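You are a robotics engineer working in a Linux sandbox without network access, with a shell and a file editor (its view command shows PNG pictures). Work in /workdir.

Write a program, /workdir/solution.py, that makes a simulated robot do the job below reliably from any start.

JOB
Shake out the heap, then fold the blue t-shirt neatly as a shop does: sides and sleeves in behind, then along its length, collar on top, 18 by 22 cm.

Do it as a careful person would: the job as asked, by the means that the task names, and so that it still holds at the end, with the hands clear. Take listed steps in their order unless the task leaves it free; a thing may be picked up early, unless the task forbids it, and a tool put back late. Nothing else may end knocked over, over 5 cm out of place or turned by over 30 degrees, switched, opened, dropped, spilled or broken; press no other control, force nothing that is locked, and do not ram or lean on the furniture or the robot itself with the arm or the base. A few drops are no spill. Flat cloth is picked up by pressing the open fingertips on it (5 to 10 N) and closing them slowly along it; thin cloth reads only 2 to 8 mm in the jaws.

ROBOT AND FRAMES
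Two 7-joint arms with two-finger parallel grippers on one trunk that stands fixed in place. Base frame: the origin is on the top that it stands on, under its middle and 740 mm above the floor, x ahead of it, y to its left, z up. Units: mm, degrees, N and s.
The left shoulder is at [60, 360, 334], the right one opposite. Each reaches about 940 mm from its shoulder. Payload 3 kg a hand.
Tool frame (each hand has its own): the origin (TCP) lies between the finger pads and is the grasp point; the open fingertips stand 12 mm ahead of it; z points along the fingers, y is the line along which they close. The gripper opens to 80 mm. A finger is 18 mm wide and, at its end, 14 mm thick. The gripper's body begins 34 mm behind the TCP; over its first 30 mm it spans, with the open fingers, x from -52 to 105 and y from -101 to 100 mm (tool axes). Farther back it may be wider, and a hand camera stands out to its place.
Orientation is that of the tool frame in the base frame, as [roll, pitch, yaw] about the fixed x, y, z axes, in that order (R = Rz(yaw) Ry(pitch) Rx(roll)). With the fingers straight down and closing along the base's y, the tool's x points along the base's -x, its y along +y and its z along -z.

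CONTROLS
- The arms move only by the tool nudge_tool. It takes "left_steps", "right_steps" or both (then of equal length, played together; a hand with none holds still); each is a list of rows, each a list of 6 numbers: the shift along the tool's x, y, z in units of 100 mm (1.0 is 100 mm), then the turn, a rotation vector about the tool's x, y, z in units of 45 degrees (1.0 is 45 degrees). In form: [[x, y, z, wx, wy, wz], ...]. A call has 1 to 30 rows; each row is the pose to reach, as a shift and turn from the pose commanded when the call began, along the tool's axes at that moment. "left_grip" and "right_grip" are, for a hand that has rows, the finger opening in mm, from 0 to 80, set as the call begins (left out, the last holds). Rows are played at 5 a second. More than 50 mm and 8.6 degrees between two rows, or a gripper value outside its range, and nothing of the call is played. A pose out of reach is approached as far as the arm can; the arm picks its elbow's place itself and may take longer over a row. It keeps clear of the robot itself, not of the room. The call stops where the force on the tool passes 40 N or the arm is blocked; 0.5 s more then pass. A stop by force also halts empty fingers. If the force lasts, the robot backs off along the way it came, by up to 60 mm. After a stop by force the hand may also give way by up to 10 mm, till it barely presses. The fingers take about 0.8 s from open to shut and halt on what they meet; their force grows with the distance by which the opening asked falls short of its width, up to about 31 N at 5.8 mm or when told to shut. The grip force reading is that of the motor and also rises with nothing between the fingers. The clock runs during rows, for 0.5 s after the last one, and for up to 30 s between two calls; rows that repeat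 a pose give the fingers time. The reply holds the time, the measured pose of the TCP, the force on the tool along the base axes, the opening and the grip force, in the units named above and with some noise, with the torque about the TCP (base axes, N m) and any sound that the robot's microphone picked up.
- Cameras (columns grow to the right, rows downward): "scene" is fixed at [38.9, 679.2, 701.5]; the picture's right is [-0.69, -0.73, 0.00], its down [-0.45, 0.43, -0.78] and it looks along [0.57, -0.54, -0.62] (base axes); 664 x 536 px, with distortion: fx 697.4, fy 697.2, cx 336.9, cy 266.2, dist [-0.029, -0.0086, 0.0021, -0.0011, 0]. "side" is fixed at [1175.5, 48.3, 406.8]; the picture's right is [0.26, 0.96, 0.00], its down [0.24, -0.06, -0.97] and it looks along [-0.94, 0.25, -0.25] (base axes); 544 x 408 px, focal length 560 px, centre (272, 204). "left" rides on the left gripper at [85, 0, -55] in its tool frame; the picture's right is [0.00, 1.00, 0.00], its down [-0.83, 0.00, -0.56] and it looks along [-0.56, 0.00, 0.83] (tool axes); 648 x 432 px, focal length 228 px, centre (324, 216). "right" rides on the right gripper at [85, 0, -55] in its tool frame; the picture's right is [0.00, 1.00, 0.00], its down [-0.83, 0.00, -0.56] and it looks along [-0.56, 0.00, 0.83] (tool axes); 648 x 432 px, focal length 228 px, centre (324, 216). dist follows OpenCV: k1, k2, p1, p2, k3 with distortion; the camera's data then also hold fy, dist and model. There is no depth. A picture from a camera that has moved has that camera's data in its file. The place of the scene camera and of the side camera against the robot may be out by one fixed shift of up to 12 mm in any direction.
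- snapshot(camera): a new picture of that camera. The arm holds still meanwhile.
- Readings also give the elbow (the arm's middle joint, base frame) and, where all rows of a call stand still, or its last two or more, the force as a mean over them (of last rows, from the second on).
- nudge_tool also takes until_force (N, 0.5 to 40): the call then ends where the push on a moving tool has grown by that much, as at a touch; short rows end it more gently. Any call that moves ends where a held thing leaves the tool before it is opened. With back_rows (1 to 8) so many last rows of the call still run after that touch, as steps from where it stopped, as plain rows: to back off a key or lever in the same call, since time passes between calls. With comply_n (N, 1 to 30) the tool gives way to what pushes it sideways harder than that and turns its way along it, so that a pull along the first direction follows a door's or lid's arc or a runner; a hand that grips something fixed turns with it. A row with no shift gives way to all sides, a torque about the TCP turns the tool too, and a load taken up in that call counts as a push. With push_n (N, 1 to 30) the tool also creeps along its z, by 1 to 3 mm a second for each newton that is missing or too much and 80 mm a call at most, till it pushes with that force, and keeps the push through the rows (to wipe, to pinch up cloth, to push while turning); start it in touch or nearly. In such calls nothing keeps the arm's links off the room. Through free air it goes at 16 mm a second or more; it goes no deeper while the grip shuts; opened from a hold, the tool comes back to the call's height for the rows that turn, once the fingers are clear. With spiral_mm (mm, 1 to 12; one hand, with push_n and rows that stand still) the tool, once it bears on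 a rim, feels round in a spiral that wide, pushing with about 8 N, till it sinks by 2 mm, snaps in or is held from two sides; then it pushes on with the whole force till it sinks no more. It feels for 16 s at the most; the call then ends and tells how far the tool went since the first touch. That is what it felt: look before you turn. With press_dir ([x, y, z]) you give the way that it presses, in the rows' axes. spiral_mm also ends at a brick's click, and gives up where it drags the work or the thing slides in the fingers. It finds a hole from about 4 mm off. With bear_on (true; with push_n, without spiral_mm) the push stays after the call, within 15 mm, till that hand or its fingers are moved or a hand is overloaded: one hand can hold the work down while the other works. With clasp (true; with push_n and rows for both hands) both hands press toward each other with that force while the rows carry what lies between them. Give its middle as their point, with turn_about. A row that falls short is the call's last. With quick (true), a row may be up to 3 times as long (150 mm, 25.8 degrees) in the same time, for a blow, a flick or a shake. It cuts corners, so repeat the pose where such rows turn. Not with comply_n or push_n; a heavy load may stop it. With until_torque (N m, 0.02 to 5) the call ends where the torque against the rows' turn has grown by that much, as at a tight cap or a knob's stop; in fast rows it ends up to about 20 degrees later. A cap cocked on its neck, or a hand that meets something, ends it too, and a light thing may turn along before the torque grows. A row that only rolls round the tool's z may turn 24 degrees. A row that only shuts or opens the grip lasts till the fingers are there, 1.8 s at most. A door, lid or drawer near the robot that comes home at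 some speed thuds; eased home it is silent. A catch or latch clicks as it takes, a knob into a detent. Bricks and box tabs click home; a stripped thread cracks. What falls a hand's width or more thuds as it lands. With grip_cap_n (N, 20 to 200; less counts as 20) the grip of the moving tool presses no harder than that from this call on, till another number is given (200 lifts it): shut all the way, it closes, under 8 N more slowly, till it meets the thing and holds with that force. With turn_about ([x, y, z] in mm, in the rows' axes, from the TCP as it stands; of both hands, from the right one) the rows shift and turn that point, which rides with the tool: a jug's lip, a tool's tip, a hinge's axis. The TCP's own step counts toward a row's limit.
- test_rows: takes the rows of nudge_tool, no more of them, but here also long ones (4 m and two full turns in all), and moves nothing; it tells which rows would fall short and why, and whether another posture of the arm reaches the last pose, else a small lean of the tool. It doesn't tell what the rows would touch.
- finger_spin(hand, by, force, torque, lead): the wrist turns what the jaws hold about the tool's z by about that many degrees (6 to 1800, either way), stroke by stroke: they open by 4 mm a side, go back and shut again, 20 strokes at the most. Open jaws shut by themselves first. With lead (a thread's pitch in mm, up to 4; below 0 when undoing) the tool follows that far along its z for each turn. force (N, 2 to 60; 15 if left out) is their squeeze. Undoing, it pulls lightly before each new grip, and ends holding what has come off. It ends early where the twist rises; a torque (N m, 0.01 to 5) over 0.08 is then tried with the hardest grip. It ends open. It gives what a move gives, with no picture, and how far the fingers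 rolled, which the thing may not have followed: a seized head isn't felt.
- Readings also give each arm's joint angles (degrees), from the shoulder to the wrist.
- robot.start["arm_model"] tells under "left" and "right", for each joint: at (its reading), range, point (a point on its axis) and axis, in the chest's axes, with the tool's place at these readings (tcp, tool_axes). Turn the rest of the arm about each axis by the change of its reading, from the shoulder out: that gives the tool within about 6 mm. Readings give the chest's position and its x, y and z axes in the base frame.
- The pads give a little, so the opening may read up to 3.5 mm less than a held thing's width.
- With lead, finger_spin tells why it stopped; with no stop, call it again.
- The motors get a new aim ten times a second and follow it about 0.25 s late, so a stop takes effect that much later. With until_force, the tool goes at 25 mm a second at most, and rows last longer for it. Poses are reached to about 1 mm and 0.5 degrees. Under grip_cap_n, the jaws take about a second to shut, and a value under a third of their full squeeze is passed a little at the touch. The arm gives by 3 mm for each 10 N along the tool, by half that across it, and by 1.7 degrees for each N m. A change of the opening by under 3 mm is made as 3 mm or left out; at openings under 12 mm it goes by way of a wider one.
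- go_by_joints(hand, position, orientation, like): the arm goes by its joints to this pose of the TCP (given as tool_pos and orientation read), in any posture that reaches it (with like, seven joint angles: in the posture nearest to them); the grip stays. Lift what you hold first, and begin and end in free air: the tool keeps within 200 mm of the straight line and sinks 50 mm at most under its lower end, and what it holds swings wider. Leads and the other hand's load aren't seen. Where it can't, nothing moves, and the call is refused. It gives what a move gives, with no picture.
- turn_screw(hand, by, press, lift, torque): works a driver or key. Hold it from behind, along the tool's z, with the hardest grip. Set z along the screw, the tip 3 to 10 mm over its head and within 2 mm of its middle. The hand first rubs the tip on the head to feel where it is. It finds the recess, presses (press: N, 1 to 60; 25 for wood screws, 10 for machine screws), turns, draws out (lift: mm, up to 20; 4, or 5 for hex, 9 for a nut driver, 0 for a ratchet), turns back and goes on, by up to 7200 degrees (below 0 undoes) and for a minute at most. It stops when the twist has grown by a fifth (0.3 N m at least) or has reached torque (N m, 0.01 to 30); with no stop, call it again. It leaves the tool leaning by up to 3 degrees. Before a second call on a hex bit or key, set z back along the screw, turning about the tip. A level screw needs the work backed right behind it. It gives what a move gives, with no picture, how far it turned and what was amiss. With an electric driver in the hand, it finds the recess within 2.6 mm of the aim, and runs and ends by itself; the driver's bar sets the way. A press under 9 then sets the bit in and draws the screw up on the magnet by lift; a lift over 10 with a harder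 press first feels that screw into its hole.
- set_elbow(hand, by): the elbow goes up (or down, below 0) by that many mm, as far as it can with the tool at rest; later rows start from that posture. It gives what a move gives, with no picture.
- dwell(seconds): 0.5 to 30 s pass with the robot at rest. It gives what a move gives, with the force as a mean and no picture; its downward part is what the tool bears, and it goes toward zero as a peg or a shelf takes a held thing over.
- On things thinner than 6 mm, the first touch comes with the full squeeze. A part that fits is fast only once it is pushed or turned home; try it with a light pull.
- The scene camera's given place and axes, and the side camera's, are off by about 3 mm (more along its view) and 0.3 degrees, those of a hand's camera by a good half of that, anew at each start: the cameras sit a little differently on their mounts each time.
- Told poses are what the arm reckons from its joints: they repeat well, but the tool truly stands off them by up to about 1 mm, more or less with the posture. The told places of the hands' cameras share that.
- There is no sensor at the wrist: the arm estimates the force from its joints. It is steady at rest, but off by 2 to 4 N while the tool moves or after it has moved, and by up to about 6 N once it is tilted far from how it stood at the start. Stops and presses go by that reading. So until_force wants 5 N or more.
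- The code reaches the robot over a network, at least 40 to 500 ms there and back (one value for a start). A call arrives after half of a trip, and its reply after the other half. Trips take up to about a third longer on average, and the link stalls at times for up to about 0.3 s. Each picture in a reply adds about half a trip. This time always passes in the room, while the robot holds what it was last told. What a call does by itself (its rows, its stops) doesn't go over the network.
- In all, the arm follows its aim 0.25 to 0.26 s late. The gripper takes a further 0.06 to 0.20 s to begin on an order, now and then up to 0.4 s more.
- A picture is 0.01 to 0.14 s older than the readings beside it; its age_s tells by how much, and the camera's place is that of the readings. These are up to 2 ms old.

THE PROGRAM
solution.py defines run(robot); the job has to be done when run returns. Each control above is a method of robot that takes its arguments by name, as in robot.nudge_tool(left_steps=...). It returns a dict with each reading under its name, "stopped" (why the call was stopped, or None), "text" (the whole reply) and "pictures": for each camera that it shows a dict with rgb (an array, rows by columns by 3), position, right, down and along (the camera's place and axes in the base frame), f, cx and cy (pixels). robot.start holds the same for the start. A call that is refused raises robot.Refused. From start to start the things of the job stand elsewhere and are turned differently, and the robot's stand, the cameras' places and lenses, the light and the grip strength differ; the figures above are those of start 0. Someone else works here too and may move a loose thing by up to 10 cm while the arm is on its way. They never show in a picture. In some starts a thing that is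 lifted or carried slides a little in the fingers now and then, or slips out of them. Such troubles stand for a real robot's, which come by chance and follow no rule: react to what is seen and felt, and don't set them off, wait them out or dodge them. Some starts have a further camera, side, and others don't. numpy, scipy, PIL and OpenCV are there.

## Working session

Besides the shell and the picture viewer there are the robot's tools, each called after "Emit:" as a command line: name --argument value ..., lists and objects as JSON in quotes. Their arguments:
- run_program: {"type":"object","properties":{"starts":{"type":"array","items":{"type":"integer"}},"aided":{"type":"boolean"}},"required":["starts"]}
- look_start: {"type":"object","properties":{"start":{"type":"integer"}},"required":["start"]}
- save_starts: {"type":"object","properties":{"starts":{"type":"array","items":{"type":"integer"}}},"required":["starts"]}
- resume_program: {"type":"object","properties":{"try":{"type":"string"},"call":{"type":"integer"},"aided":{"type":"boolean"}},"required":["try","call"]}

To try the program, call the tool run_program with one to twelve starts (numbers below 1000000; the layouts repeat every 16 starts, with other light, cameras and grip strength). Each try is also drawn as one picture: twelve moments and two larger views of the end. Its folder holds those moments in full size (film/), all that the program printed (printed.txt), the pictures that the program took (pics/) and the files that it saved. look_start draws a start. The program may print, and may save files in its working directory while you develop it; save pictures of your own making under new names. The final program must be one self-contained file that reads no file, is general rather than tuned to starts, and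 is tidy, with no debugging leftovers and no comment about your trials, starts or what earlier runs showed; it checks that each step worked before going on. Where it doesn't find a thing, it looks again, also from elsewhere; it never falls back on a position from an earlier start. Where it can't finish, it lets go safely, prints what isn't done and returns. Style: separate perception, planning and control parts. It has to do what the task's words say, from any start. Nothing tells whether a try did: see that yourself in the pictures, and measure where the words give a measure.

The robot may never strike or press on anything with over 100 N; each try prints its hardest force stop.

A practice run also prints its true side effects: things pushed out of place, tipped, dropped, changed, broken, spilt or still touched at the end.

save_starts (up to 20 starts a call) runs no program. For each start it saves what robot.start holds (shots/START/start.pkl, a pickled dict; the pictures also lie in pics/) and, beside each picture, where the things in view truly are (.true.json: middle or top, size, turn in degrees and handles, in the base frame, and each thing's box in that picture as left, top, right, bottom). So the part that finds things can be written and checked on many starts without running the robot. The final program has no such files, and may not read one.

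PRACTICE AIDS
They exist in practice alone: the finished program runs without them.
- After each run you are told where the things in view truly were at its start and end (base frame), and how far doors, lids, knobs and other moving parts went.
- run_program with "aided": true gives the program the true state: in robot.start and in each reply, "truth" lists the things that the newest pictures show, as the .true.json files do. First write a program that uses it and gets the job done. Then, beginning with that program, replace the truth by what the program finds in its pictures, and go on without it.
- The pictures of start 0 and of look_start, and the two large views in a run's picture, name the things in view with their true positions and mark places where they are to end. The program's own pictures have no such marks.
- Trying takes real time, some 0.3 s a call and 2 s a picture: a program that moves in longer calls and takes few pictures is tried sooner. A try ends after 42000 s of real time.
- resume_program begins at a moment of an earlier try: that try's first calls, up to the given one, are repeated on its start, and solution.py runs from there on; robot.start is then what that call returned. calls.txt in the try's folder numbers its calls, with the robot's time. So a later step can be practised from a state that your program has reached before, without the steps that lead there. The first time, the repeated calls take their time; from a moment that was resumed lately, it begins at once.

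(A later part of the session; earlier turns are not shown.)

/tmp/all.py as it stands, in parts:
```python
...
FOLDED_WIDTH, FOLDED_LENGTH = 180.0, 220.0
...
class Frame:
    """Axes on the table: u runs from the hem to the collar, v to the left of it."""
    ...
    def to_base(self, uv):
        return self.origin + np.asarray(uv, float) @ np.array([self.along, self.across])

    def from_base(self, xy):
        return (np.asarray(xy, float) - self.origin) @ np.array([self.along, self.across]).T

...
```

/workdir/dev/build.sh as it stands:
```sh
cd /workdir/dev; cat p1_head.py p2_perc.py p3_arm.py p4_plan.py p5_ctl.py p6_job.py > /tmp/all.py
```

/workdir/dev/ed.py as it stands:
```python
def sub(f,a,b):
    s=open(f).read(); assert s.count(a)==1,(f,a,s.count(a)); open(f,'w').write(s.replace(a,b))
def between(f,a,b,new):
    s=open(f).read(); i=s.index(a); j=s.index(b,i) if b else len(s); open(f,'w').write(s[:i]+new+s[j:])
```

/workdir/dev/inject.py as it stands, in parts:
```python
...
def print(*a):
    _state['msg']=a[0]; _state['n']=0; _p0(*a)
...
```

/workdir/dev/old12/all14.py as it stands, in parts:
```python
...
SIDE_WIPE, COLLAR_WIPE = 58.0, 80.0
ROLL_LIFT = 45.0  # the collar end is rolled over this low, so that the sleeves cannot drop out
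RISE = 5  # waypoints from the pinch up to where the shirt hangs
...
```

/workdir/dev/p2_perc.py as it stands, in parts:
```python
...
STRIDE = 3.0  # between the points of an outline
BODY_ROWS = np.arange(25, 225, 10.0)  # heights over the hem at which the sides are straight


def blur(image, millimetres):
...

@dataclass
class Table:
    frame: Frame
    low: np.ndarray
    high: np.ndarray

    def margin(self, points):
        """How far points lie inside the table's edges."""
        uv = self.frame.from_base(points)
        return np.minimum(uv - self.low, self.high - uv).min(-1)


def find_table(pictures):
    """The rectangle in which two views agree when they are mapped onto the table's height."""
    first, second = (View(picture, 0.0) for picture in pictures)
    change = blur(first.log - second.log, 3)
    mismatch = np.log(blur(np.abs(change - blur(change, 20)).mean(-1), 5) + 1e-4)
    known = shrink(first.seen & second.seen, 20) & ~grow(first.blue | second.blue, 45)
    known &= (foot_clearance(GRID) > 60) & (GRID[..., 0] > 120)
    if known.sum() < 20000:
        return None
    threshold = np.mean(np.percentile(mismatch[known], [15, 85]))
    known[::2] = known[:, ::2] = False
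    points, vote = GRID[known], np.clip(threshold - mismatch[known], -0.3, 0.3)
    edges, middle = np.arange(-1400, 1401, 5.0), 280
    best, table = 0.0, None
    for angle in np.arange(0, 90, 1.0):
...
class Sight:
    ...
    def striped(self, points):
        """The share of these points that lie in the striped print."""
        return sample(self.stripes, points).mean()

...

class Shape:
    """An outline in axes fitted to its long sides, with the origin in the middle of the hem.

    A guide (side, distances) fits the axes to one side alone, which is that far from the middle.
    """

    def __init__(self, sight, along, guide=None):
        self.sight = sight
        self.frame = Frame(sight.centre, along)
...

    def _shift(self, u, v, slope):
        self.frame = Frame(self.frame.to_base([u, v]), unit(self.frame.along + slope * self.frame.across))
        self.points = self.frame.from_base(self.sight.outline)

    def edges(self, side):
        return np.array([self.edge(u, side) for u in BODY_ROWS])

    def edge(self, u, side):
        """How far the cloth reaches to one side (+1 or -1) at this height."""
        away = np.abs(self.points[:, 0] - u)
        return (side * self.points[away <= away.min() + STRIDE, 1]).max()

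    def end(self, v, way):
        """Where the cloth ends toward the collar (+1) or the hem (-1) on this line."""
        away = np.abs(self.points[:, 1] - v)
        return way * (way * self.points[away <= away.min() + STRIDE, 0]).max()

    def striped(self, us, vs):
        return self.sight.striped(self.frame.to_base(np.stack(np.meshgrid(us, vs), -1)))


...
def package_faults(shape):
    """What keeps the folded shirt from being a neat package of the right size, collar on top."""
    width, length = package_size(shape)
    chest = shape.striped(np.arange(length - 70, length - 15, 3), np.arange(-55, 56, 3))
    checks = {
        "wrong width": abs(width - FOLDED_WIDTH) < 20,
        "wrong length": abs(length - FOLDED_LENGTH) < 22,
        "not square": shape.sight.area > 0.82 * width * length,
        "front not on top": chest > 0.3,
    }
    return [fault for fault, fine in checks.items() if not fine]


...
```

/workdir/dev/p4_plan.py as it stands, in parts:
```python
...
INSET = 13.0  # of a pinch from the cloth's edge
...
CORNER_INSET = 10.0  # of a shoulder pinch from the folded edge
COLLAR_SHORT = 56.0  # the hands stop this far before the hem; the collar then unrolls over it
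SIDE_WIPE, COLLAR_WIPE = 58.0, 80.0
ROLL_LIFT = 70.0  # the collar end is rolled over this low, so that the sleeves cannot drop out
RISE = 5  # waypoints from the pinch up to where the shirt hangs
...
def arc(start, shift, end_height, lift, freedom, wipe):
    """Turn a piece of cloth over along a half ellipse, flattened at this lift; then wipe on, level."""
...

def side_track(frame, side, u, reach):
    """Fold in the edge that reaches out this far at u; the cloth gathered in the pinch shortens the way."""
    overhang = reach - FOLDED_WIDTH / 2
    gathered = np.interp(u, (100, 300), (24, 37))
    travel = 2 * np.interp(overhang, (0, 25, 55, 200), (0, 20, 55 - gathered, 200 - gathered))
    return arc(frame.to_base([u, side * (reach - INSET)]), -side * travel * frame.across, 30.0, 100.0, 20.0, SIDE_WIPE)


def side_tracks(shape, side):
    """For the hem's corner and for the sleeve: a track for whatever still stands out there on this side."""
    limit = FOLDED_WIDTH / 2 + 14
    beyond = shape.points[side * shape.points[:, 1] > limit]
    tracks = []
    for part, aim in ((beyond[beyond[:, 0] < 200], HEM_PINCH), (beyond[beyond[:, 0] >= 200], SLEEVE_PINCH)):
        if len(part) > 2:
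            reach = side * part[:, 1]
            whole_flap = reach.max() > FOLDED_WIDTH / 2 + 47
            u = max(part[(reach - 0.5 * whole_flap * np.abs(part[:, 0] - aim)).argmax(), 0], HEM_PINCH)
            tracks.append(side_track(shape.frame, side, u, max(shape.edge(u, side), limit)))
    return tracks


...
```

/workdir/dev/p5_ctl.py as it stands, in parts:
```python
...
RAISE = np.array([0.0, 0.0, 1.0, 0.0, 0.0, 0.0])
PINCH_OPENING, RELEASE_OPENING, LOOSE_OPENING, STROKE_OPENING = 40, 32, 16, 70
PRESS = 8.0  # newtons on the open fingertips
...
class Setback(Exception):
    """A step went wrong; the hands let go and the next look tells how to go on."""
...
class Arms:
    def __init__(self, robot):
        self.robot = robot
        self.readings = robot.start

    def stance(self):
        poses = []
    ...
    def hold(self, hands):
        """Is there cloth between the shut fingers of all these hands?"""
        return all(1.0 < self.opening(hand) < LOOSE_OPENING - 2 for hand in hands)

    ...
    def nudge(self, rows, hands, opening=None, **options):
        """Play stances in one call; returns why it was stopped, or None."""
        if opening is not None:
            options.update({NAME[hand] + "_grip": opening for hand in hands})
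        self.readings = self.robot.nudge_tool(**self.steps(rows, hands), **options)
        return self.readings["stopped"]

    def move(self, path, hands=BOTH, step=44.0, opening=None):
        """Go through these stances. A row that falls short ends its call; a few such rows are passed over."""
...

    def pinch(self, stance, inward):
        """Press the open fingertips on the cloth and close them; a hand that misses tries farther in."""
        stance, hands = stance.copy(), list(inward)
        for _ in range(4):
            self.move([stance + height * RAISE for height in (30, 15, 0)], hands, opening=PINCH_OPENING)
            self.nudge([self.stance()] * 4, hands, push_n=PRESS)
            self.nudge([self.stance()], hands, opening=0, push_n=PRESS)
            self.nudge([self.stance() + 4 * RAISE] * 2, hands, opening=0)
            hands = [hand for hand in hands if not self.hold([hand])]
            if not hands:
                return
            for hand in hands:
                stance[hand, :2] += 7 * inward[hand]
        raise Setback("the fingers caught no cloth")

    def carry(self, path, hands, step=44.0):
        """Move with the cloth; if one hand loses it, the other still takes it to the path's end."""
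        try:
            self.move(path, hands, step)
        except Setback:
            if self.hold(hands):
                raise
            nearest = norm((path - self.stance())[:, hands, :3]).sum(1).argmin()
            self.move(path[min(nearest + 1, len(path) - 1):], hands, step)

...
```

View /workdir/v/a.png

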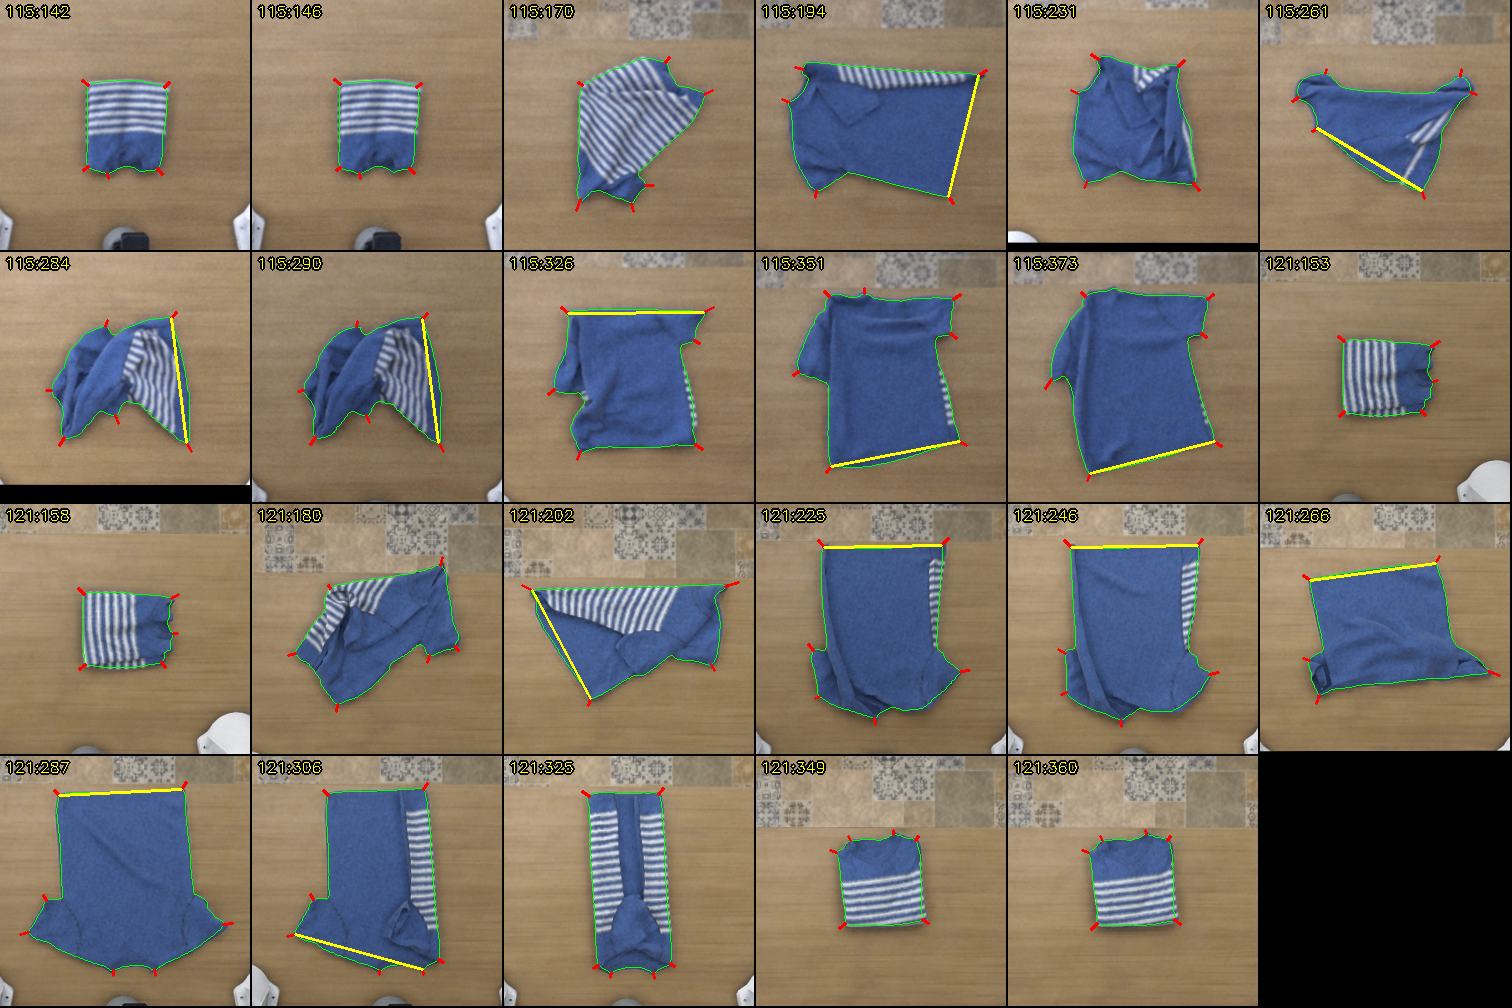

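```bash
cd /workdir/runs; grep -n -A40 'collar end' 015_start123/log.txt | cut -c1-250 | grep -v '  tests'; cat ../dev/fake2.py | head -70
```

```text
70:## Folding the collar end over
72-98 t167.9 w82968 l=13 r=13 lgrip=40 rgrip=40 L[588,46,149,-94,0,0] F[0,1,0] g40.5 R[576,-105,149,86,12,0] F[-1,0,1] g39.8   | [[173,-32,16],[190,47,18],[487,24,17],[475,-63,23]] [602,-34,2] 0.53 40.0
73-101 t170.5 w82988 l=5 r=5 lgrip=40 rgrip=40 L[589,47,27,-94,0,0] F[-1,0,2] g40.5 R[578,-106,28,86,12,0] F[0,2,0] g39.8   | [[173,-32,16],[190,47,18],[487,24,17],[475,-63,24]] [602,-34,2] 0.53 40.0
74-102 t172.0 w83028 l=4 r=4 push_n=8.0 L[589,47,21,-94,0,0] F[0,0,2] g40.5 R[579,-104,20,86,12,0] F[-2,0,2] g39.8   | [[173,-32,16],[190,47,18],[487,24,17],[475,-62,23]] [602,-34,2] 0.53 41.0
75-103 t174.2 w83094 l=1 r=1 push_n=8.0 lgrip=0 rgrip=0 L[590,46,17,-94,0,0] F[-1,0,8] g3.5 R[579,-104,17,86,12,0] F[-1,0,9] g0.0   | [[182,-31,13],[199,50,18],[501,24,17],[484,-62,24]] [610,-31,2] 0.53 41.0
76-104 t175.4 w83134 l=2 r=2 lgrip=0 rgrip=0 L[590,47,18,-94,0,0] F[1,-1,2] g3.5 R[579,-103,18,86,12,0] F[0,2,2] g0.0   | [[182,-31,13],[199,50,18],[500,24,17],[484,-62,24]] [610,-31,2] 0.53 41.0
77-105 t176.7 w83176 r=3 rgrip=40 L[590,47,18,-94,0,0] F[1,0,2] g3.5 R[571,-105,27,86,12,0] F[0,1,1] g40.0   | [[182,-31,13],[199,50,18],[501,24,17],[485,-62,24]] [612,-30,2] 0.54 41.0
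78-106 t178.3 w83225 r=4 push_n=8.0 L[590,47,18,-94,0,0] F[1,-1,2] g3.5 R[571,-103,20,86,12,0] F[-1,0,2] g40.0   | [[182,-31,13],[199,50,18],[501,24,17],[485,-62,24]] [612,-30,2] 0.54 41.0
79-107 t184.1 w83437 r=1 push_n=8.0 rgrip=0 L[590,47,18,-94,0,0] F[1,-1,2] g3.5 R[572,-102,16,86,12,0] F[-2,1,8] g4.2   | [[186,-33,13],[203,47,17],[502,24,17],[494,-63,24]] [613,-31,2] 0.53 40.0
80-108 t185.3 w83473 r=2 rgrip=0 L[590,47,18,-94,0,0] F[1,-1,2] g3.5 R[571,-101,17,86,12,0] F[0,2,3] g4.2   | [[186,-33,13],[203,47,17],[502,24,17],[494,-63,24]] [613,-31,2] 0.53 40.0
81-## INJECT slip
82-109 t187.6 w83539 l=8 r=8 L[481,72,102,-94,0,0] F[1,-2,0] g3.5 R[469,-101,102,86,0,0] F[0,0,1] g4.0   | [[188,-34,12],[205,47,17],[476,24,15],[464,-62,18]] [496,-17,90] 0.4 102.0
83-110 t189.2 w83578 l=2 lgrip=40 L[481,72,103,-94,-1,0] F[0,0,0] g39.5 R[469,-101,102,86,0,0] F[0,-1,1] g4.0   | [[188,-34,12],[205,47,17],[479,20,13],[463,-64,17]] [507,-30,74] 0.41 100.0
84-111 t190.3 w83603 l=2 L[482,72,128,-94,-1,0] F[0,0,-1] g39.5 R[469,-101,102,86,0,0] F[0,-1,1] g4.0   | [[188,-34,12],[205,47,17],[479,20,13],[463,-64,17]] [507,-30,74] 0.41 100.0
85-112 t191.9 w83637 l=2 lgrip=0 L[481,72,127,-94,-1,0] F[-1,0,0] g0.0 R[469,-101,102,86,0,0] F[0,-1,1] g4.0   | [[188,-34,12],[205,47,17],[479,20,13],[463,-64,17]] [507,-30,74] 0.41 100.0
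86-113 t195.4 w83721 l=13 r=13 L[241,84,42,-95,0,-18] F[1,0,0] g0.0 R[229,-78,42,86,0,18] F[0,0,2] g4.2   | [[154,0,12],[195,72,17],[355,-15,49],[291,-73,15]] [278,-17,35] 0.3 70.0
87-114 t196.6 w83752 l=1 r=1 lgrip=16 rgrip=16 L[242,84,43,-94,0,-18] F[0,0,0] g16.0 R[229,-78,43,86,0,18] F[0,0,2] g16.2   | [[154,0,12],[195,72,17],[357,-16,48],[293,-72,15]] [281,-18,34] 0.3 68.0
88-115 t198.8 w83800 l=7 r=7 lgrip=32 rgrip=32 L[162,90,43,-94,0,-18] F[1,1,0] g32.0 R[150,-71,42,86,0,18] F[1,0,-1] g32.2   | [[154,1,12],[195,73,17],[361,-14,47],[293,-72,16]] [268,-3,27] 0.31 66.0
89-## Setback: the cloth slipped out of the fingers
91-117 t201.0 w83819 l=3 r=3 L[162,90,150,-94,0,-18] F[0,0,-1] g32.0 R[151,-71,150,85,0,18] F[1,3,0] g32.2   | [[154,1,12],[195,73,17],[361,-14,47],[293,-72,16]] [268,-3,27] 0.31 66.0
93-119 t204.7 w83828 l=13 r=13 L[340,148,520,0,-18,0] F[0,0,0] g32.0 R[340,-150,520,0,-18,0] F[0,0,0] g32.2   | [[154,1,12],[195,73,17],[361,-14,47],[293,-72,16]] [268,-3,27] 0.31 66.0
94-120 t206.3 w83832 hand=left by=23.271521000336293 L[340,148,520,0,-18,0] F[1,1,0] g32.0 R[340,-150,520,0,-18,0] F[-1,0,0] g32.2   | [[154,1,12],[195,73,17],[361,-14,47],[293,-72,16]] [268,-3,27] 0.31 66.0
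95-121 t207.8 w83836 hand=right by=18.897386794360273 L[340,149,520,0,-18,0] F[1,0,0] g32.0 R[340,-150,519,0,-18,0] F[-1,1,0] g32.2   | [[154,1,12],[195,73,17],[361,-14,47],[293,-72,16]] [268,-3,27] 0.31 66.0
96-## Smoothing the collar
98-126 t212.0 w83848 l=10 r=10 lgrip=70 rgrip=70 L[281,-8,149,-24,0,0] F[0,0,1] g70.0 R[350,-431,430,0,0,0] F[0,3,2] g70.2   | [[154,1,12],[195,73,17],[361,-14,47],[293,-72,16]] [268,-3,27] 0.31 66.0
99-127 t213.4 w83856 l=3 L[282,-10,60,-24,0,0] F[0,1,1] g70.0 R[350,-430,430,0,0,0] F[-1,3,1] g70.2   | [[154,1,12],[195,73,17],[361,-14,47],[293,-72,16]] [268,-3,27] 0.31 66.0
100-128 t217.5 w83924 l=17 L[136,56,32,-24,-36,0] F[2,0,-1] g70.0 R[350,-430,430,0,0,0] F[-1,3,1] g70.2   | [[154,1,12],[195,73,17],[361,-14,46],[293,-72,16]] [259,3,6] 0.31 66.0
101-129 t219.3 w83930 l=5 L[204,42,150,-24,-36,0] F[0,1,0] g70.0 R[350,-430,430,0,0,0] F[-1,3,1] g70.2   | [[154,1,12],[195,73,17],[361,-14,46],[293,-72,16]] [259,3,6] 0.31 66.0
103-131 t222.5 w83937 l=10 r=10 L[341,142,519,0,-18,0] F[0,1,-1] g70.0 R[340,-156,520,0,-18,0] F[-1,-1,0] g70.2   | [[154,1,12],[195,73,17],[361,-14,46],[293,-72,16]] [259,3,6] 0.31 66.0
104-132 t224.1 w83941 hand=left by=27.069157401408916 L[341,141,519,0,-18,0] F[0,1,-1] g70.0 R[340,-157,520,0,-18,0] F[0,-1,0] g70.2   | [[154,1,12],[195,73,17],[361,-14,46],[293,-72,16]] [259,3,6] 0.31 66.0
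105-133 t225.7 w83945 hand=right by=19.228851384586505 L[341,141,519,0,-18,0] F[0,1,-1] g70.0 R[341,-157,521,0,-18,0] F[1,3,1] g70.2   | [[154,1,12],[195,73,17],[361,-14,46],[293,-72,16]] [259,3,6] 0.31 66.0
106-## The shirt measures 192 by 229 mm
107-## The shirt is folded
108-END {'name': 'blue t-shirt', 'centre': [303.0, -21.0, 18.0], 'corners': [[134.0, -45.0, 2.0], [337.0, -131.0, 15.0], [412.0, 35.0, 21.0], [218.0, 124.0, 13.0]], 'top_z': 66.0, 'own_corners': [[154.0, 1.0, 12.0], [195.0, 73.0, 17.0], [361.0, -14.0
"""kinematic stand-in with synthetic pictures"""
import sys,pickle,json,time,glob
import numpy as np,cv2
from scipy.spatial.transform import Rotation as Ro
sys.path.insert(0,'/tmp'); import all as A
from viz import load,grid,label
rng=np.random.default_rng(0)
NOISE=[cv2.GaussianBlur(rng.normal(size=(1500,1500)).astype('f4'),(0,0),s) for s in (2,3)]; NOISE=[n/n.std() for n in NOISE]
G=A.GRID
def poly(frame,pts):
    m=np.zeros(G.shape[:2],np.uint8); q=(frame.to_base(pts)-G[0,0])/2
    cv2.fillPoly(m,[np.round(q[:,::-1]).astype(np.int32)],1); return m>0
def sym(p): return [(u,v) for u,v in p]+[(u,-v) for u,v in p[::-1]]
class Fake:
    class Refused(Exception): pass
    def __init__(s,n,flip=False):
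        s.start=pickle.load(open(f'/workdir/shots/{n}/start.pkl','rb')); s.st={k:v for k,v in s.start.items() if k!='pictures'}
        tabs=pickle.load(open('/workdir/dev/tabs.pkl','rb')); o,a,l,h=tabs.get(n,tabs[5]); h=h.copy()
        if n==8: l=np.array([-1400,-1400]);h=np.array([530,1400]);a=np.array([1.,0])
        s.table=A.Table(A.Frame(o,a),l-10,h+10)
        T=json.load(open(f'/workdir/shots/{n}/pics/000_scene.true.json'))['things'][0]
        s.tips=np.array(T['own_corners'][2:],float)[:,:2]; s.heap(); s.stage=0; s.flip=flip; s.held={}; s.min=99; s.ims=[]
    def heap(s):
        d=s.tips[0]-s.tips[1]; L=np.linalg.norm(d)/2+12; fr=A.Frame(s.tips.mean(0),A.unit(d))
        s.top=poly(fr,sym([(-L,0),(-L+45,45),(-40,80),(40,80),(L-45,45),(L,0)]))*1; s.top[poly(fr,sym([(-55,55),(55,55)]))]=2; s.bot=s.top.copy()
    def nudge_tool(s,**a):
        path={}
        for i,h in enumerate(A.NAME):
            R=Ro.from_euler('xyz',s.st[h+'_orientation'],degrees=True); p=np.array(s.st[h+'_tool_pos'])
            if h+'_steps' in a:
                r=np.array(a[h+'_steps'],float); assert len(r)<=30
                if 0:
                    w=np.linalg.norm(np.array(s.w0[0])-s.w0[1]); r=r[:max(1,int((430-w)/2/np.linalg.norm(r[0,:3]*100)))]
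                f=3 if a.get('quick') else 1; n=len(r)
                d=np.diff(np.vstack([np.zeros(6),r]),axis=0); assert np.linalg.norm(d[:,:3],axis=1).max()<=0.5*f, d
                Q=Ro.from_rotvec(np.vstack([np.zeros(3),r[:,3:]*45]),degrees=True); assert np.degrees((Q[:-1].inv()*Q[1:]).magnitude()).max()<=8.6*f
                P=p+R.apply(r[:,:3]*100); RR=R*Q[1:]
                s.st[h+'_tool_pos']=P[-1].round(1).tolist(); s.st[h+'_orientation']=RR[-1].as_euler('xyz',degrees=True).tolist()
            else: P=p[None]; RR=Ro.concatenate([R])
            e=Ro.from_matrix(RR.as_matrix()@A.FINGERS_DOWN).as_euler('xyz',degrees=True)
            path[i]=np.column_stack([P,A.unwound(i,P,e[:,2]),-e[:,1],e[:,0]])
        sl=A.stance_slack(path[0],path[1])
        if sl.min()<0: k=sl.argmin(); print('     low slack',round(sl.min()),path[0][min(k,len(path[0])-1)].round(),path[1][min(k,len(path[1])-1)].round())
        s.w0=[s.st[h+'_tool_pos'] for h in A.NAME]
        rel={}
        for h in A.NAME:
            g=a.get(h+'_grip'); p=np.array(s.st[h+'_tool_pos'][:2])
            if g==0: s.st[h+'_finger_gap']=3.0*bool(A.sample(s.top,p)); s.held[h]=p
            elif g: 
                s.st[h+'_finger_gap']=g
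                if h in s.held: rel[h]=(s.held.pop(h),p)
        if a.get('quick'): s.hang=np.mean(s.w0,0)[:2]
        if rel: s.released(rel)
        s.st['clock']+=0.2*n+0.7; s.st['stopped']=None
        return dict(s.st,pictures={})
    def set_elbow(s,**a): return dict(s.st)
    def test_rows(s,**a):
        assert all(len(v)<=30 for v in a.values()); s.tests=getattr(s,'tests',0)+1
        return dict(text='every row is in reach',stopped=None)
    def released(s,rel):
        a=np.array([v[0] for v in rel.values()]); b=np.array([v[1] for v in rel.values()])
        if s.stage==0 and len(rel)==1:
            k=A.norm(s.tips-a[0]).argmin(); s.tips[k]+=b[0]-a[0]; s.heap()
        elif s.stage==0:
            u=A.unit(s.hang-b.mean(0)); fr=A.Frame(b.mean(0)+u*255,-u)
            s.top=poly(fr,sym([(0,153),(225,158),(245,200),(258,215),(270,150)]))*1
            if s.flip: s.top[poly(fr,sym([(35,153),(265,153)]))]=2
            s.fr=fr; s.stage=1
        elif s.stage==1:
            u=A.unit(s.hang-b.mean(0)); fr=A.Frame(b.mean(0)-u*15,u)
```

```bash
cd /workdir/runs; cat > /tmp/g.py <<'E'
import glob,re,collections
D=collections.defaultdict(list)
for f in sorted(glob.glob('01[0345]_start*/log.txt')):
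    msg='';first=True
    for l in open(f):
        if l.startswith('## ') and not l.startswith('## Setb') and 'INJECT' not in l: msg=l[3:].strip(); first=True
        elif 'grip=0' in l and first and re.search(r'l=\d+ r=\d+',l) and 'test' not in l:
            g=re.findall(r' g([\d.]+)',l); first=False
            p=re.findall(r'[LR]\[([-\d,]+)\]',l)
            for a,q in zip(g,p): D[msg].append((float(a),int(q.split(',')[4]),f[:12]))
for m,v in D.items():
    print(m,len(v)); print('  ',sorted(x[0] for x in v)); print('   low',[x for x in v if x[0]<2.3])
E
python /tmp/g.py
```

```text
Shaking the heap out by two corners 64
   [0.0, 0.0, 0.0, 0.9, 1.6, 1.7, 1.8, 1.8, 2.0, 2.1, 2.1, 2.1, 2.2, 2.2, 2.2, 2.2, 2.4, 2.4, 2.4, 2.5, 2.6, 2.7, 2.8, 2.8, 2.9, 2.9, 3.1, 3.1, 3.1, 3.1, 3.2, 3.2, 3.4, 3.4, 3.4, 3.4, 3.4, 3.4, 3.4, 3.4, 3.4, 3.5, 3.6, 3.6, 3.6, 3.6, 3.6, 3.7, 3.8, 3.8, 3.8, 3.8, 3.9, 3.9, 4.0, 4.0, 4.0, 4.0, 4.2, 4.2, 4.3, 4.6, 4.8, 4.8]
   low [(2.2, 0, '010_start64/'), (2.0, -24, '010_start72/'), (2.2, 0, '010_start72/'), (0.0, 0, '010_start72/'), (2.1, 0, '010_start72/'), (2.2, 0, '013_start81/'), (1.8, 0, '013_start83/'), (2.2, 12, '013_start84/'), (2.1, 0, '013_start86/'), (1.8, 0, '013_start87/'), (0.9, -24, '013_start88/'), (1.7, 0, '013_start88/'), (0.0, 0, '013_start89/'), (0.0, -12, '013_start89/'), (2.1, -24, '013_start92/'), (1.6, 0, '013_start94/')]
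Shaking the shirt out by its hem 118
   [0.0, 0.0, 0.0, 1.4, 1.9, 2.0, 2.1, 2.1, 2.2, 2.2, 2.3, 2.3, 2.4, 2.4, 2.4, 2.4, 2.4, 2.4, 2.4, 2.4, 2.4, 2.4, 2.5, 2.5, 2.6, 2.6, 2.6, 2.6, 2.6, 2.7, 2.7, 2.8, 2.8, 2.8, 2.8, 2.8, 2.8, 2.9, 2.9, 2.9, 2.9, 2.9, 2.9, 2.9, 2.9, 3.0, 3.0, 3.0, 3.0, 3.1, 3.1, 3.1, 3.1, 3.1, 3.2, 3.2, 3.2, 3.3, 3.3, 3.4, 3.4, 3.4, 3.4, 3.5, 3.5, 3.5, 3.5, 3.6, 3.6, 3.6, 3.6, 3.6, 3.6, 3.6, 3.6, 3.6, 3.6, 3.7, 3.8, 3.8, 3.8, 3.8, 3.8, 3.8, 3.8, 3.8, 3.8, 3.8, 3.9, 3.9, 3.9, 3.9, 3.9, 3.9, 3.9, 4.0, 4.0, 4.0, 4.0, 4.1, 4.2, 4.2, 4.2, 4.2, 4.2, 4.3, 4.3, 4.3, 4.4, 4.4, 4.5, 4.5, 4.6, 4.6, 4.8, 4.8, 4.8, 5.0]
   low [(0.0, 0, '013_start88/'), (2.0, 12, '014_start102'), (2.2, -12, '014_start105'), (0.0, 12, '014_start109'), (2.2, 0, '014_start111'), (1.9, -12, '015_start115'), (2.1, 0, '015_start115'), (1.4, 0, '015_start115'), (0.0, 0, '015_start118'), (2.1, 0, '015_start121')]
Folding a side in 152
   [0.0, 1.6, 1.9, 2.0, 2.1, 2.2, 2.2, 2.2, 2.3, 2.3, 2.4, 2.4, 2.4, 2.4, 2.4, 2.4, 2.5, 2.5, 2.5, 2.6, 2.6, 2.6, 2.6, 2.6, 2.7, 2.7, 2.7, 2.8, 2.8, 2.8, 2.8, 2.8, 2.9, 2.9, 2.9, 2.9, 2.9, 3.0, 3.0, 3.0, 3.0, 3.0, 3.0, 3.0, 3.1, 3.1, 3.1, 3.1, 3.1, 3.1, 3.1, 3.1, 3.1, 3.1, 3.1, 3.2, 3.2, 3.2, 3.2, 3.2, 3.2, 3.2, 3.2, 3.2, 3.2, 3.2, 3.2, 3.2, 3.2, 3.3, 3.3, 3.3, 3.3, 3.3, 3.3, 3.4, 3.4, 3.4, 3.4, 3.4, 3.4, 3.4, 3.4, 3.4, 3.4, 3.4, 3.4, 3.4, 3.5, 3.5, 3.5, 3.5, 3.5, 3.6, 3.6, 3.6, 3.6, 3.6, 3.6, 3.6, 3.6, 3.6, 3.6, 3.6, 3.6, 3.6, 3.6, 3.7, 3.7, 3.7, 3.7, 3.8, 3.8, 3.8, 3.8, 3.8, 3.8, 3.8, 3.8, 3.8, 3.9, 3.9, 4.0, 4.0, 4.1, 4.1, 4.1, 4.1, 4.1, 4.1, 4.2, 4.2, 4.2, 4.2, 4.2, 4.2, 4.2, 4.2, 4.2, 4.3, 4.4, 4.4, 4.4, 4.5, 4.5, 4.5, 4.6, 4.6, 4.6, 4.6, 4.8, 5.1]
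   low [(1.6, 0, '013_start82/'), (2.2, -24, '013_start84/'), (2.2, -12, '013_start84/'), (2.0, 0, '013_start93/'), (0.0, 0, '014_start102'), (2.2, 0, '014_start103'), (1.9, -24, '014_start109'), (2.1, 0, '015_start119')]
Folding the collar end over 76
   [0.0, 0.0, 0.0, 1.6, 1.7, 1.8, 1.8, 1.8, 1.8, 1.8, 1.9, 1.9, 1.9, 1.9, 1.9, 2.0, 2.0, 2.0, 2.0, 2.0, 2.0, 2.1, 2.2, 2.2, 2.4, 2.4, 2.5, 2.6, 2.6, 2.6, 2.6, 2.6, 2.7, 2.7, 2.7, 2.9, 2.9, 2.9, 2.9, 3.1, 3.2, 3.3, 3.3, 3.3, 3.3, 3.4, 3.4, 3.4, 3.4, 3.5, 3.5, 3.5, 3.5, 3.5, 3.5, 3.6, 3.6, 3.7, 3.8, 3.9, 3.9, 3.9, 4.1, 4.2, 4.2, 4.2, 4.2, 4.4, 4.4, 4.5, 4.5, 4.6, 4.8, 6.1, 6.2, 6.3]
   low [(1.9, -24, '010_start64/'), (1.9, -12, '010_start66/'), (1.9, -12, '010_start66/'), (0.0, 0, '013_start82/'), (1.8, -24, '013_start84/'), (1.8, 12, '014_start103'), (2.0, -24, '014_start104'), (1.9, 12, '014_start105'), (1.8, -24, '014_start108'), (1.6, 12, '014_start109'), (1.8, -24, '014_start109'), (0.0, 12, '014_start111'), (2.0, 12, '014_start98/'), (2.0, -24, '014_start98/'), (2.2, 12, '014_start99/'), (1.8, 12, '014_start99/'), (2.0, 0, '015_start114'), (2.0, -24, '015_start114'), (2.2, 0, '015_start115'), (1.9, -24, '015_start118'), (2.1, 12, '015_start121'), (0.0, 12, '015_start123'), (1.7, 0, '015_start125'), (2.0, 0, '015_start126')]
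Shaking the shirt out by two corners 122
   [0.0, 0.0, 0.0, 0.0, 0.0, 0.0, 0.0, 1.8, 1.8, 1.8, 1.8, 2.1, 2.2, 2.3, 2.3, 2.4, 2.5, 2.6, 2.6, 2.7, 2.7, 2.7, 2.7, 2.7, 2.7, 2.8, 2.8, 2.8, 2.8, 2.9, 2.9, 2.9, 3.0, 3.0, 3.0, 3.0, 3.0, 3.1, 3.1, 3.1, 3.1, 3.1, 3.1, 3.1, 3.2, 3.2, 3.2, 3.3, 3.3, 3.4, 3.4, 3.4, 3.4, 3.4, 3.4, 3.4, 3.4, 3.4, 3.4, 3.4, 3.5, 3.5, 3.5, 3.5, 3.6, 3.6, 3.6, 3.6, 3.6, 3.6, 3.7, 3.7, 3.7, 3.7, 3.7, 3.8, 3.8, 3.8, 3.8, 3.8, 3.8, 3.9, 3.9, 3.9, 3.9, 3.9, 3.9, 4.0, 4.0, 4.0, 4.0, 4.0, 4.0, 4.0, 4.0, 4.0, 4.1, 4.1, 4.2, 4.2, 4.2, 4.2, 4.2, 4.2, 4.2, 4.2, 4.3, 4.3, 4.3, 4.5, 4.5, 4.5, 5.3, 5.3, 5.3, 5.5, 5.8, 6.3, 6.5, 6.6, 6.9, 11.4]
   low [(0.0, 0, '014_start102'), (0.0, 0, '014_start103'), (1.8, -24, '014_start108'), (1.8, 0, '014_start99/'), (2.2, 0, '015_start114'), (1.8, -12, '015_start115'), (2.1, 12, '015_start120'), (1.8, -12, '015_start120'), (0.0, 0, '015_start123'), (0.0, -24, '015_start124'), (0.0, -24, '015_start124'), (0.0, -24, '015_start124'), (0.0, -24, '015_start124')]
Tucking the side in 2
   [3.4, 3.7]
   low []
```

```bash
cd /workdir/dev; mkdir -p old15; cp p*_*.py old15/; cat > /tmp/e.py <<'E'
from ed import *
f='p2_perc.py'
sub(f,'''BODY_ROWS = np.arange(25, 225, 10.0)  # heights over the hem at which the sides are straight
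''','''BODY_ROWS = np.arange(25, 225, 10.0)  # heights over the hem at which the sides are straight
FOLD_ROWS = np.arange(25, 385, 10.0)  # the same for a folded side
''')
between(f,'class Shape:','    def _shift(','''@dataclass
class Guide:
    """One side of the shirt that is known to lie at these distances from the middle."""
    side: int
    rows: np.ndarray
    distances: np.ndarray


class Shape:
    """An outline in axes fitted to both long sides or to a guide, with the origin in the middle of the hem."""

    def __init__(self, sight, along, guide=None):
        self.sight = sight
        self.frame = Frame(sight.centre, along)
        self.points = self.frame.from_base(sight.outline)
        self._shift(np.percentile(self.points[:, 0], 4), 0.0, 0.0)
        rows = guide.rows if guide else BODY_ROWS
        half = len(rows) // 2
        for _ in range(4):
            middles = guide.side * self.beyond(guide) if guide else (self.edges(1) - self.edges(-1)) / 2
            slope = np.median(middles[half:] - middles[:half]) / (rows[half] - rows[0])
            hem = np.median([self.end(v, -1) for v in middles[0] + np.arange(-60, 61, 15)])
            self._shift(hem, np.median(middles - slope * rows), slope)
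        self.length = self.points[:, 0].max()

''')
sub(f,'''    def edges(self, side):
        return np.array([self.edge(u, side) for u in BODY_ROWS])
''','''    def beyond(self, guide):
        return self.edges(guide.side, guide.rows) - guide.distances

    def edges(self, side, rows=BODY_ROWS):
        return np.array([self.edge(u, side) for u in rows])
''')
sub(f,'''    chest = shape.striped(np.arange(length - 70, length - 15, 3), np.arange(-55, 56, 3))
''','''    chest = shape.striped(np.arange(length - 90, length - 15, 3), np.arange(-55, 56, 3))
''')
sub(f,'''"front not on top": chest > 0.3,''','''"chest not spread on top": chest > 0.8,''')

f='p4_plan.py'
sub(f,'COLLAR_SHORT = 56.0','COLLAR_SHORT = 42.0')
sub(f,'ROLL_LIFT = 70.0','ROLL_LIFT = 45.0')
between(f,'def side_track(','def side_tracks(','''def side_track(frame, side, u, reach):
    """Fold in the edge that reaches out this far at u; the cloth gathered in the pinch shortens the way.

    The wipe ends at the middle, short of the other sleeve.
    """
    overhang = reach - FOLDED_WIDTH / 2
    gathered = np.interp(u, (100, 300), (26, 35))
    travel = 2 * np.interp(overhang, (0, 25, 55, 200), (0, 20, 55 - gathered, 200 - gathered))
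    wipe = np.clip(reach - INSET - travel + 5, 15, SIDE_WIPE)
    return arc(frame.to_base([u, side * (reach - INSET)]), -side * travel * frame.across, 30.0, 100.0, 20.0, wipe)


''')

f='p5_ctl.py'
sub(f,'''        self.readings = robot.start
''','''        self.readings = robot.start
        self.misses = 0  # pinches in a row that caught nothing
''')
between(f,'    def pinch(','    def carry(','''    def pinch(self, stance, inward):
        """Press the open fingertips on the cloth and close them; a hand that misses tries farther in."""
        aim, hands = stance.copy(), list(inward)
        for depth in np.arange(0, 28, 7) + 10 * (self.misses % 2):
            for hand in hands:
                aim[hand, :2] = stance[hand, :2] + depth * inward[hand]
            self.move([aim + height * RAISE for height in (30, 15, 0)], hands, opening=PINCH_OPENING)
            self.nudge([self.stance()] * 4, hands, push_n=PRESS)
            self.nudge([self.stance()], hands, opening=0, push_n=PRESS)
            self.nudge([self.stance() + 4 * RAISE] * 2, hands, opening=0)
            hands = [hand for hand in hands if not self.hold([hand])]
            if not hands:
                self.misses = 0
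                return
        self.misses += 1
        raise Setback("the fingers caught no cloth")

''')
E
PYTHONPATH=. python /tmp/e.py; sh build.sh; grep -n 'guide\|Shape(' *.py | grep -v '^p2_\|^p6_\|^base\|^e[0-9]\|^t[0-9]\|^r[0-9]' | cut -c1-170
```

```text
hems.py:10:        sh=Shape(S,h.frame.along)
necks.py:10:    sh=Shape(S,ax); f=lambda p:np.round(np.r_[sh.frame.from_base(p[:2]),p[2]]).astype(int).tolist()
packs.py:9:        sh=Shape(S,direction(a+90.0*i))
res.py:14:        shape=Shape(job.look(),unit(neck-hem))
sides.py:10:    w=lambda a:(lambda s:s.edge(330,1)+s.edge(330,-1)-s.edge(100,1)-s.edge(100,-1))(Shape(S[k-1],a))
sides.py:11:    f=Shape(S[k-1],ax if w(ax)>w(-ax) else -ax); one=Shape(S[k],f.frame.along,(-1,f.edges(-1)))
strips.py:13:            sh=Shape(S,ax); return sh.striped(np.arange(30,110,4),np.arange(-80,81,4))-sh.striped(np.arange(sh.length-110,sh.length-30,4),np.arange(-80,81,4)
strips.py:15:    sh=Shape(S,ax)
widths.py:9:        sh=Shape(S,ax); return sh.striped(np.arange(30,110,4),np.arange(-80,81,4))-sh.striped(np.arange(sh.length-110,sh.length-30,4),np.arange(-80,81,4))
widths.py:11:    sh=Shape(S,ax); w=[sh.edge(u,1)+sh.edge(u,-1) for u in (30,100,170,240,310,380)]+[sh.length]; T.append(w)
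```

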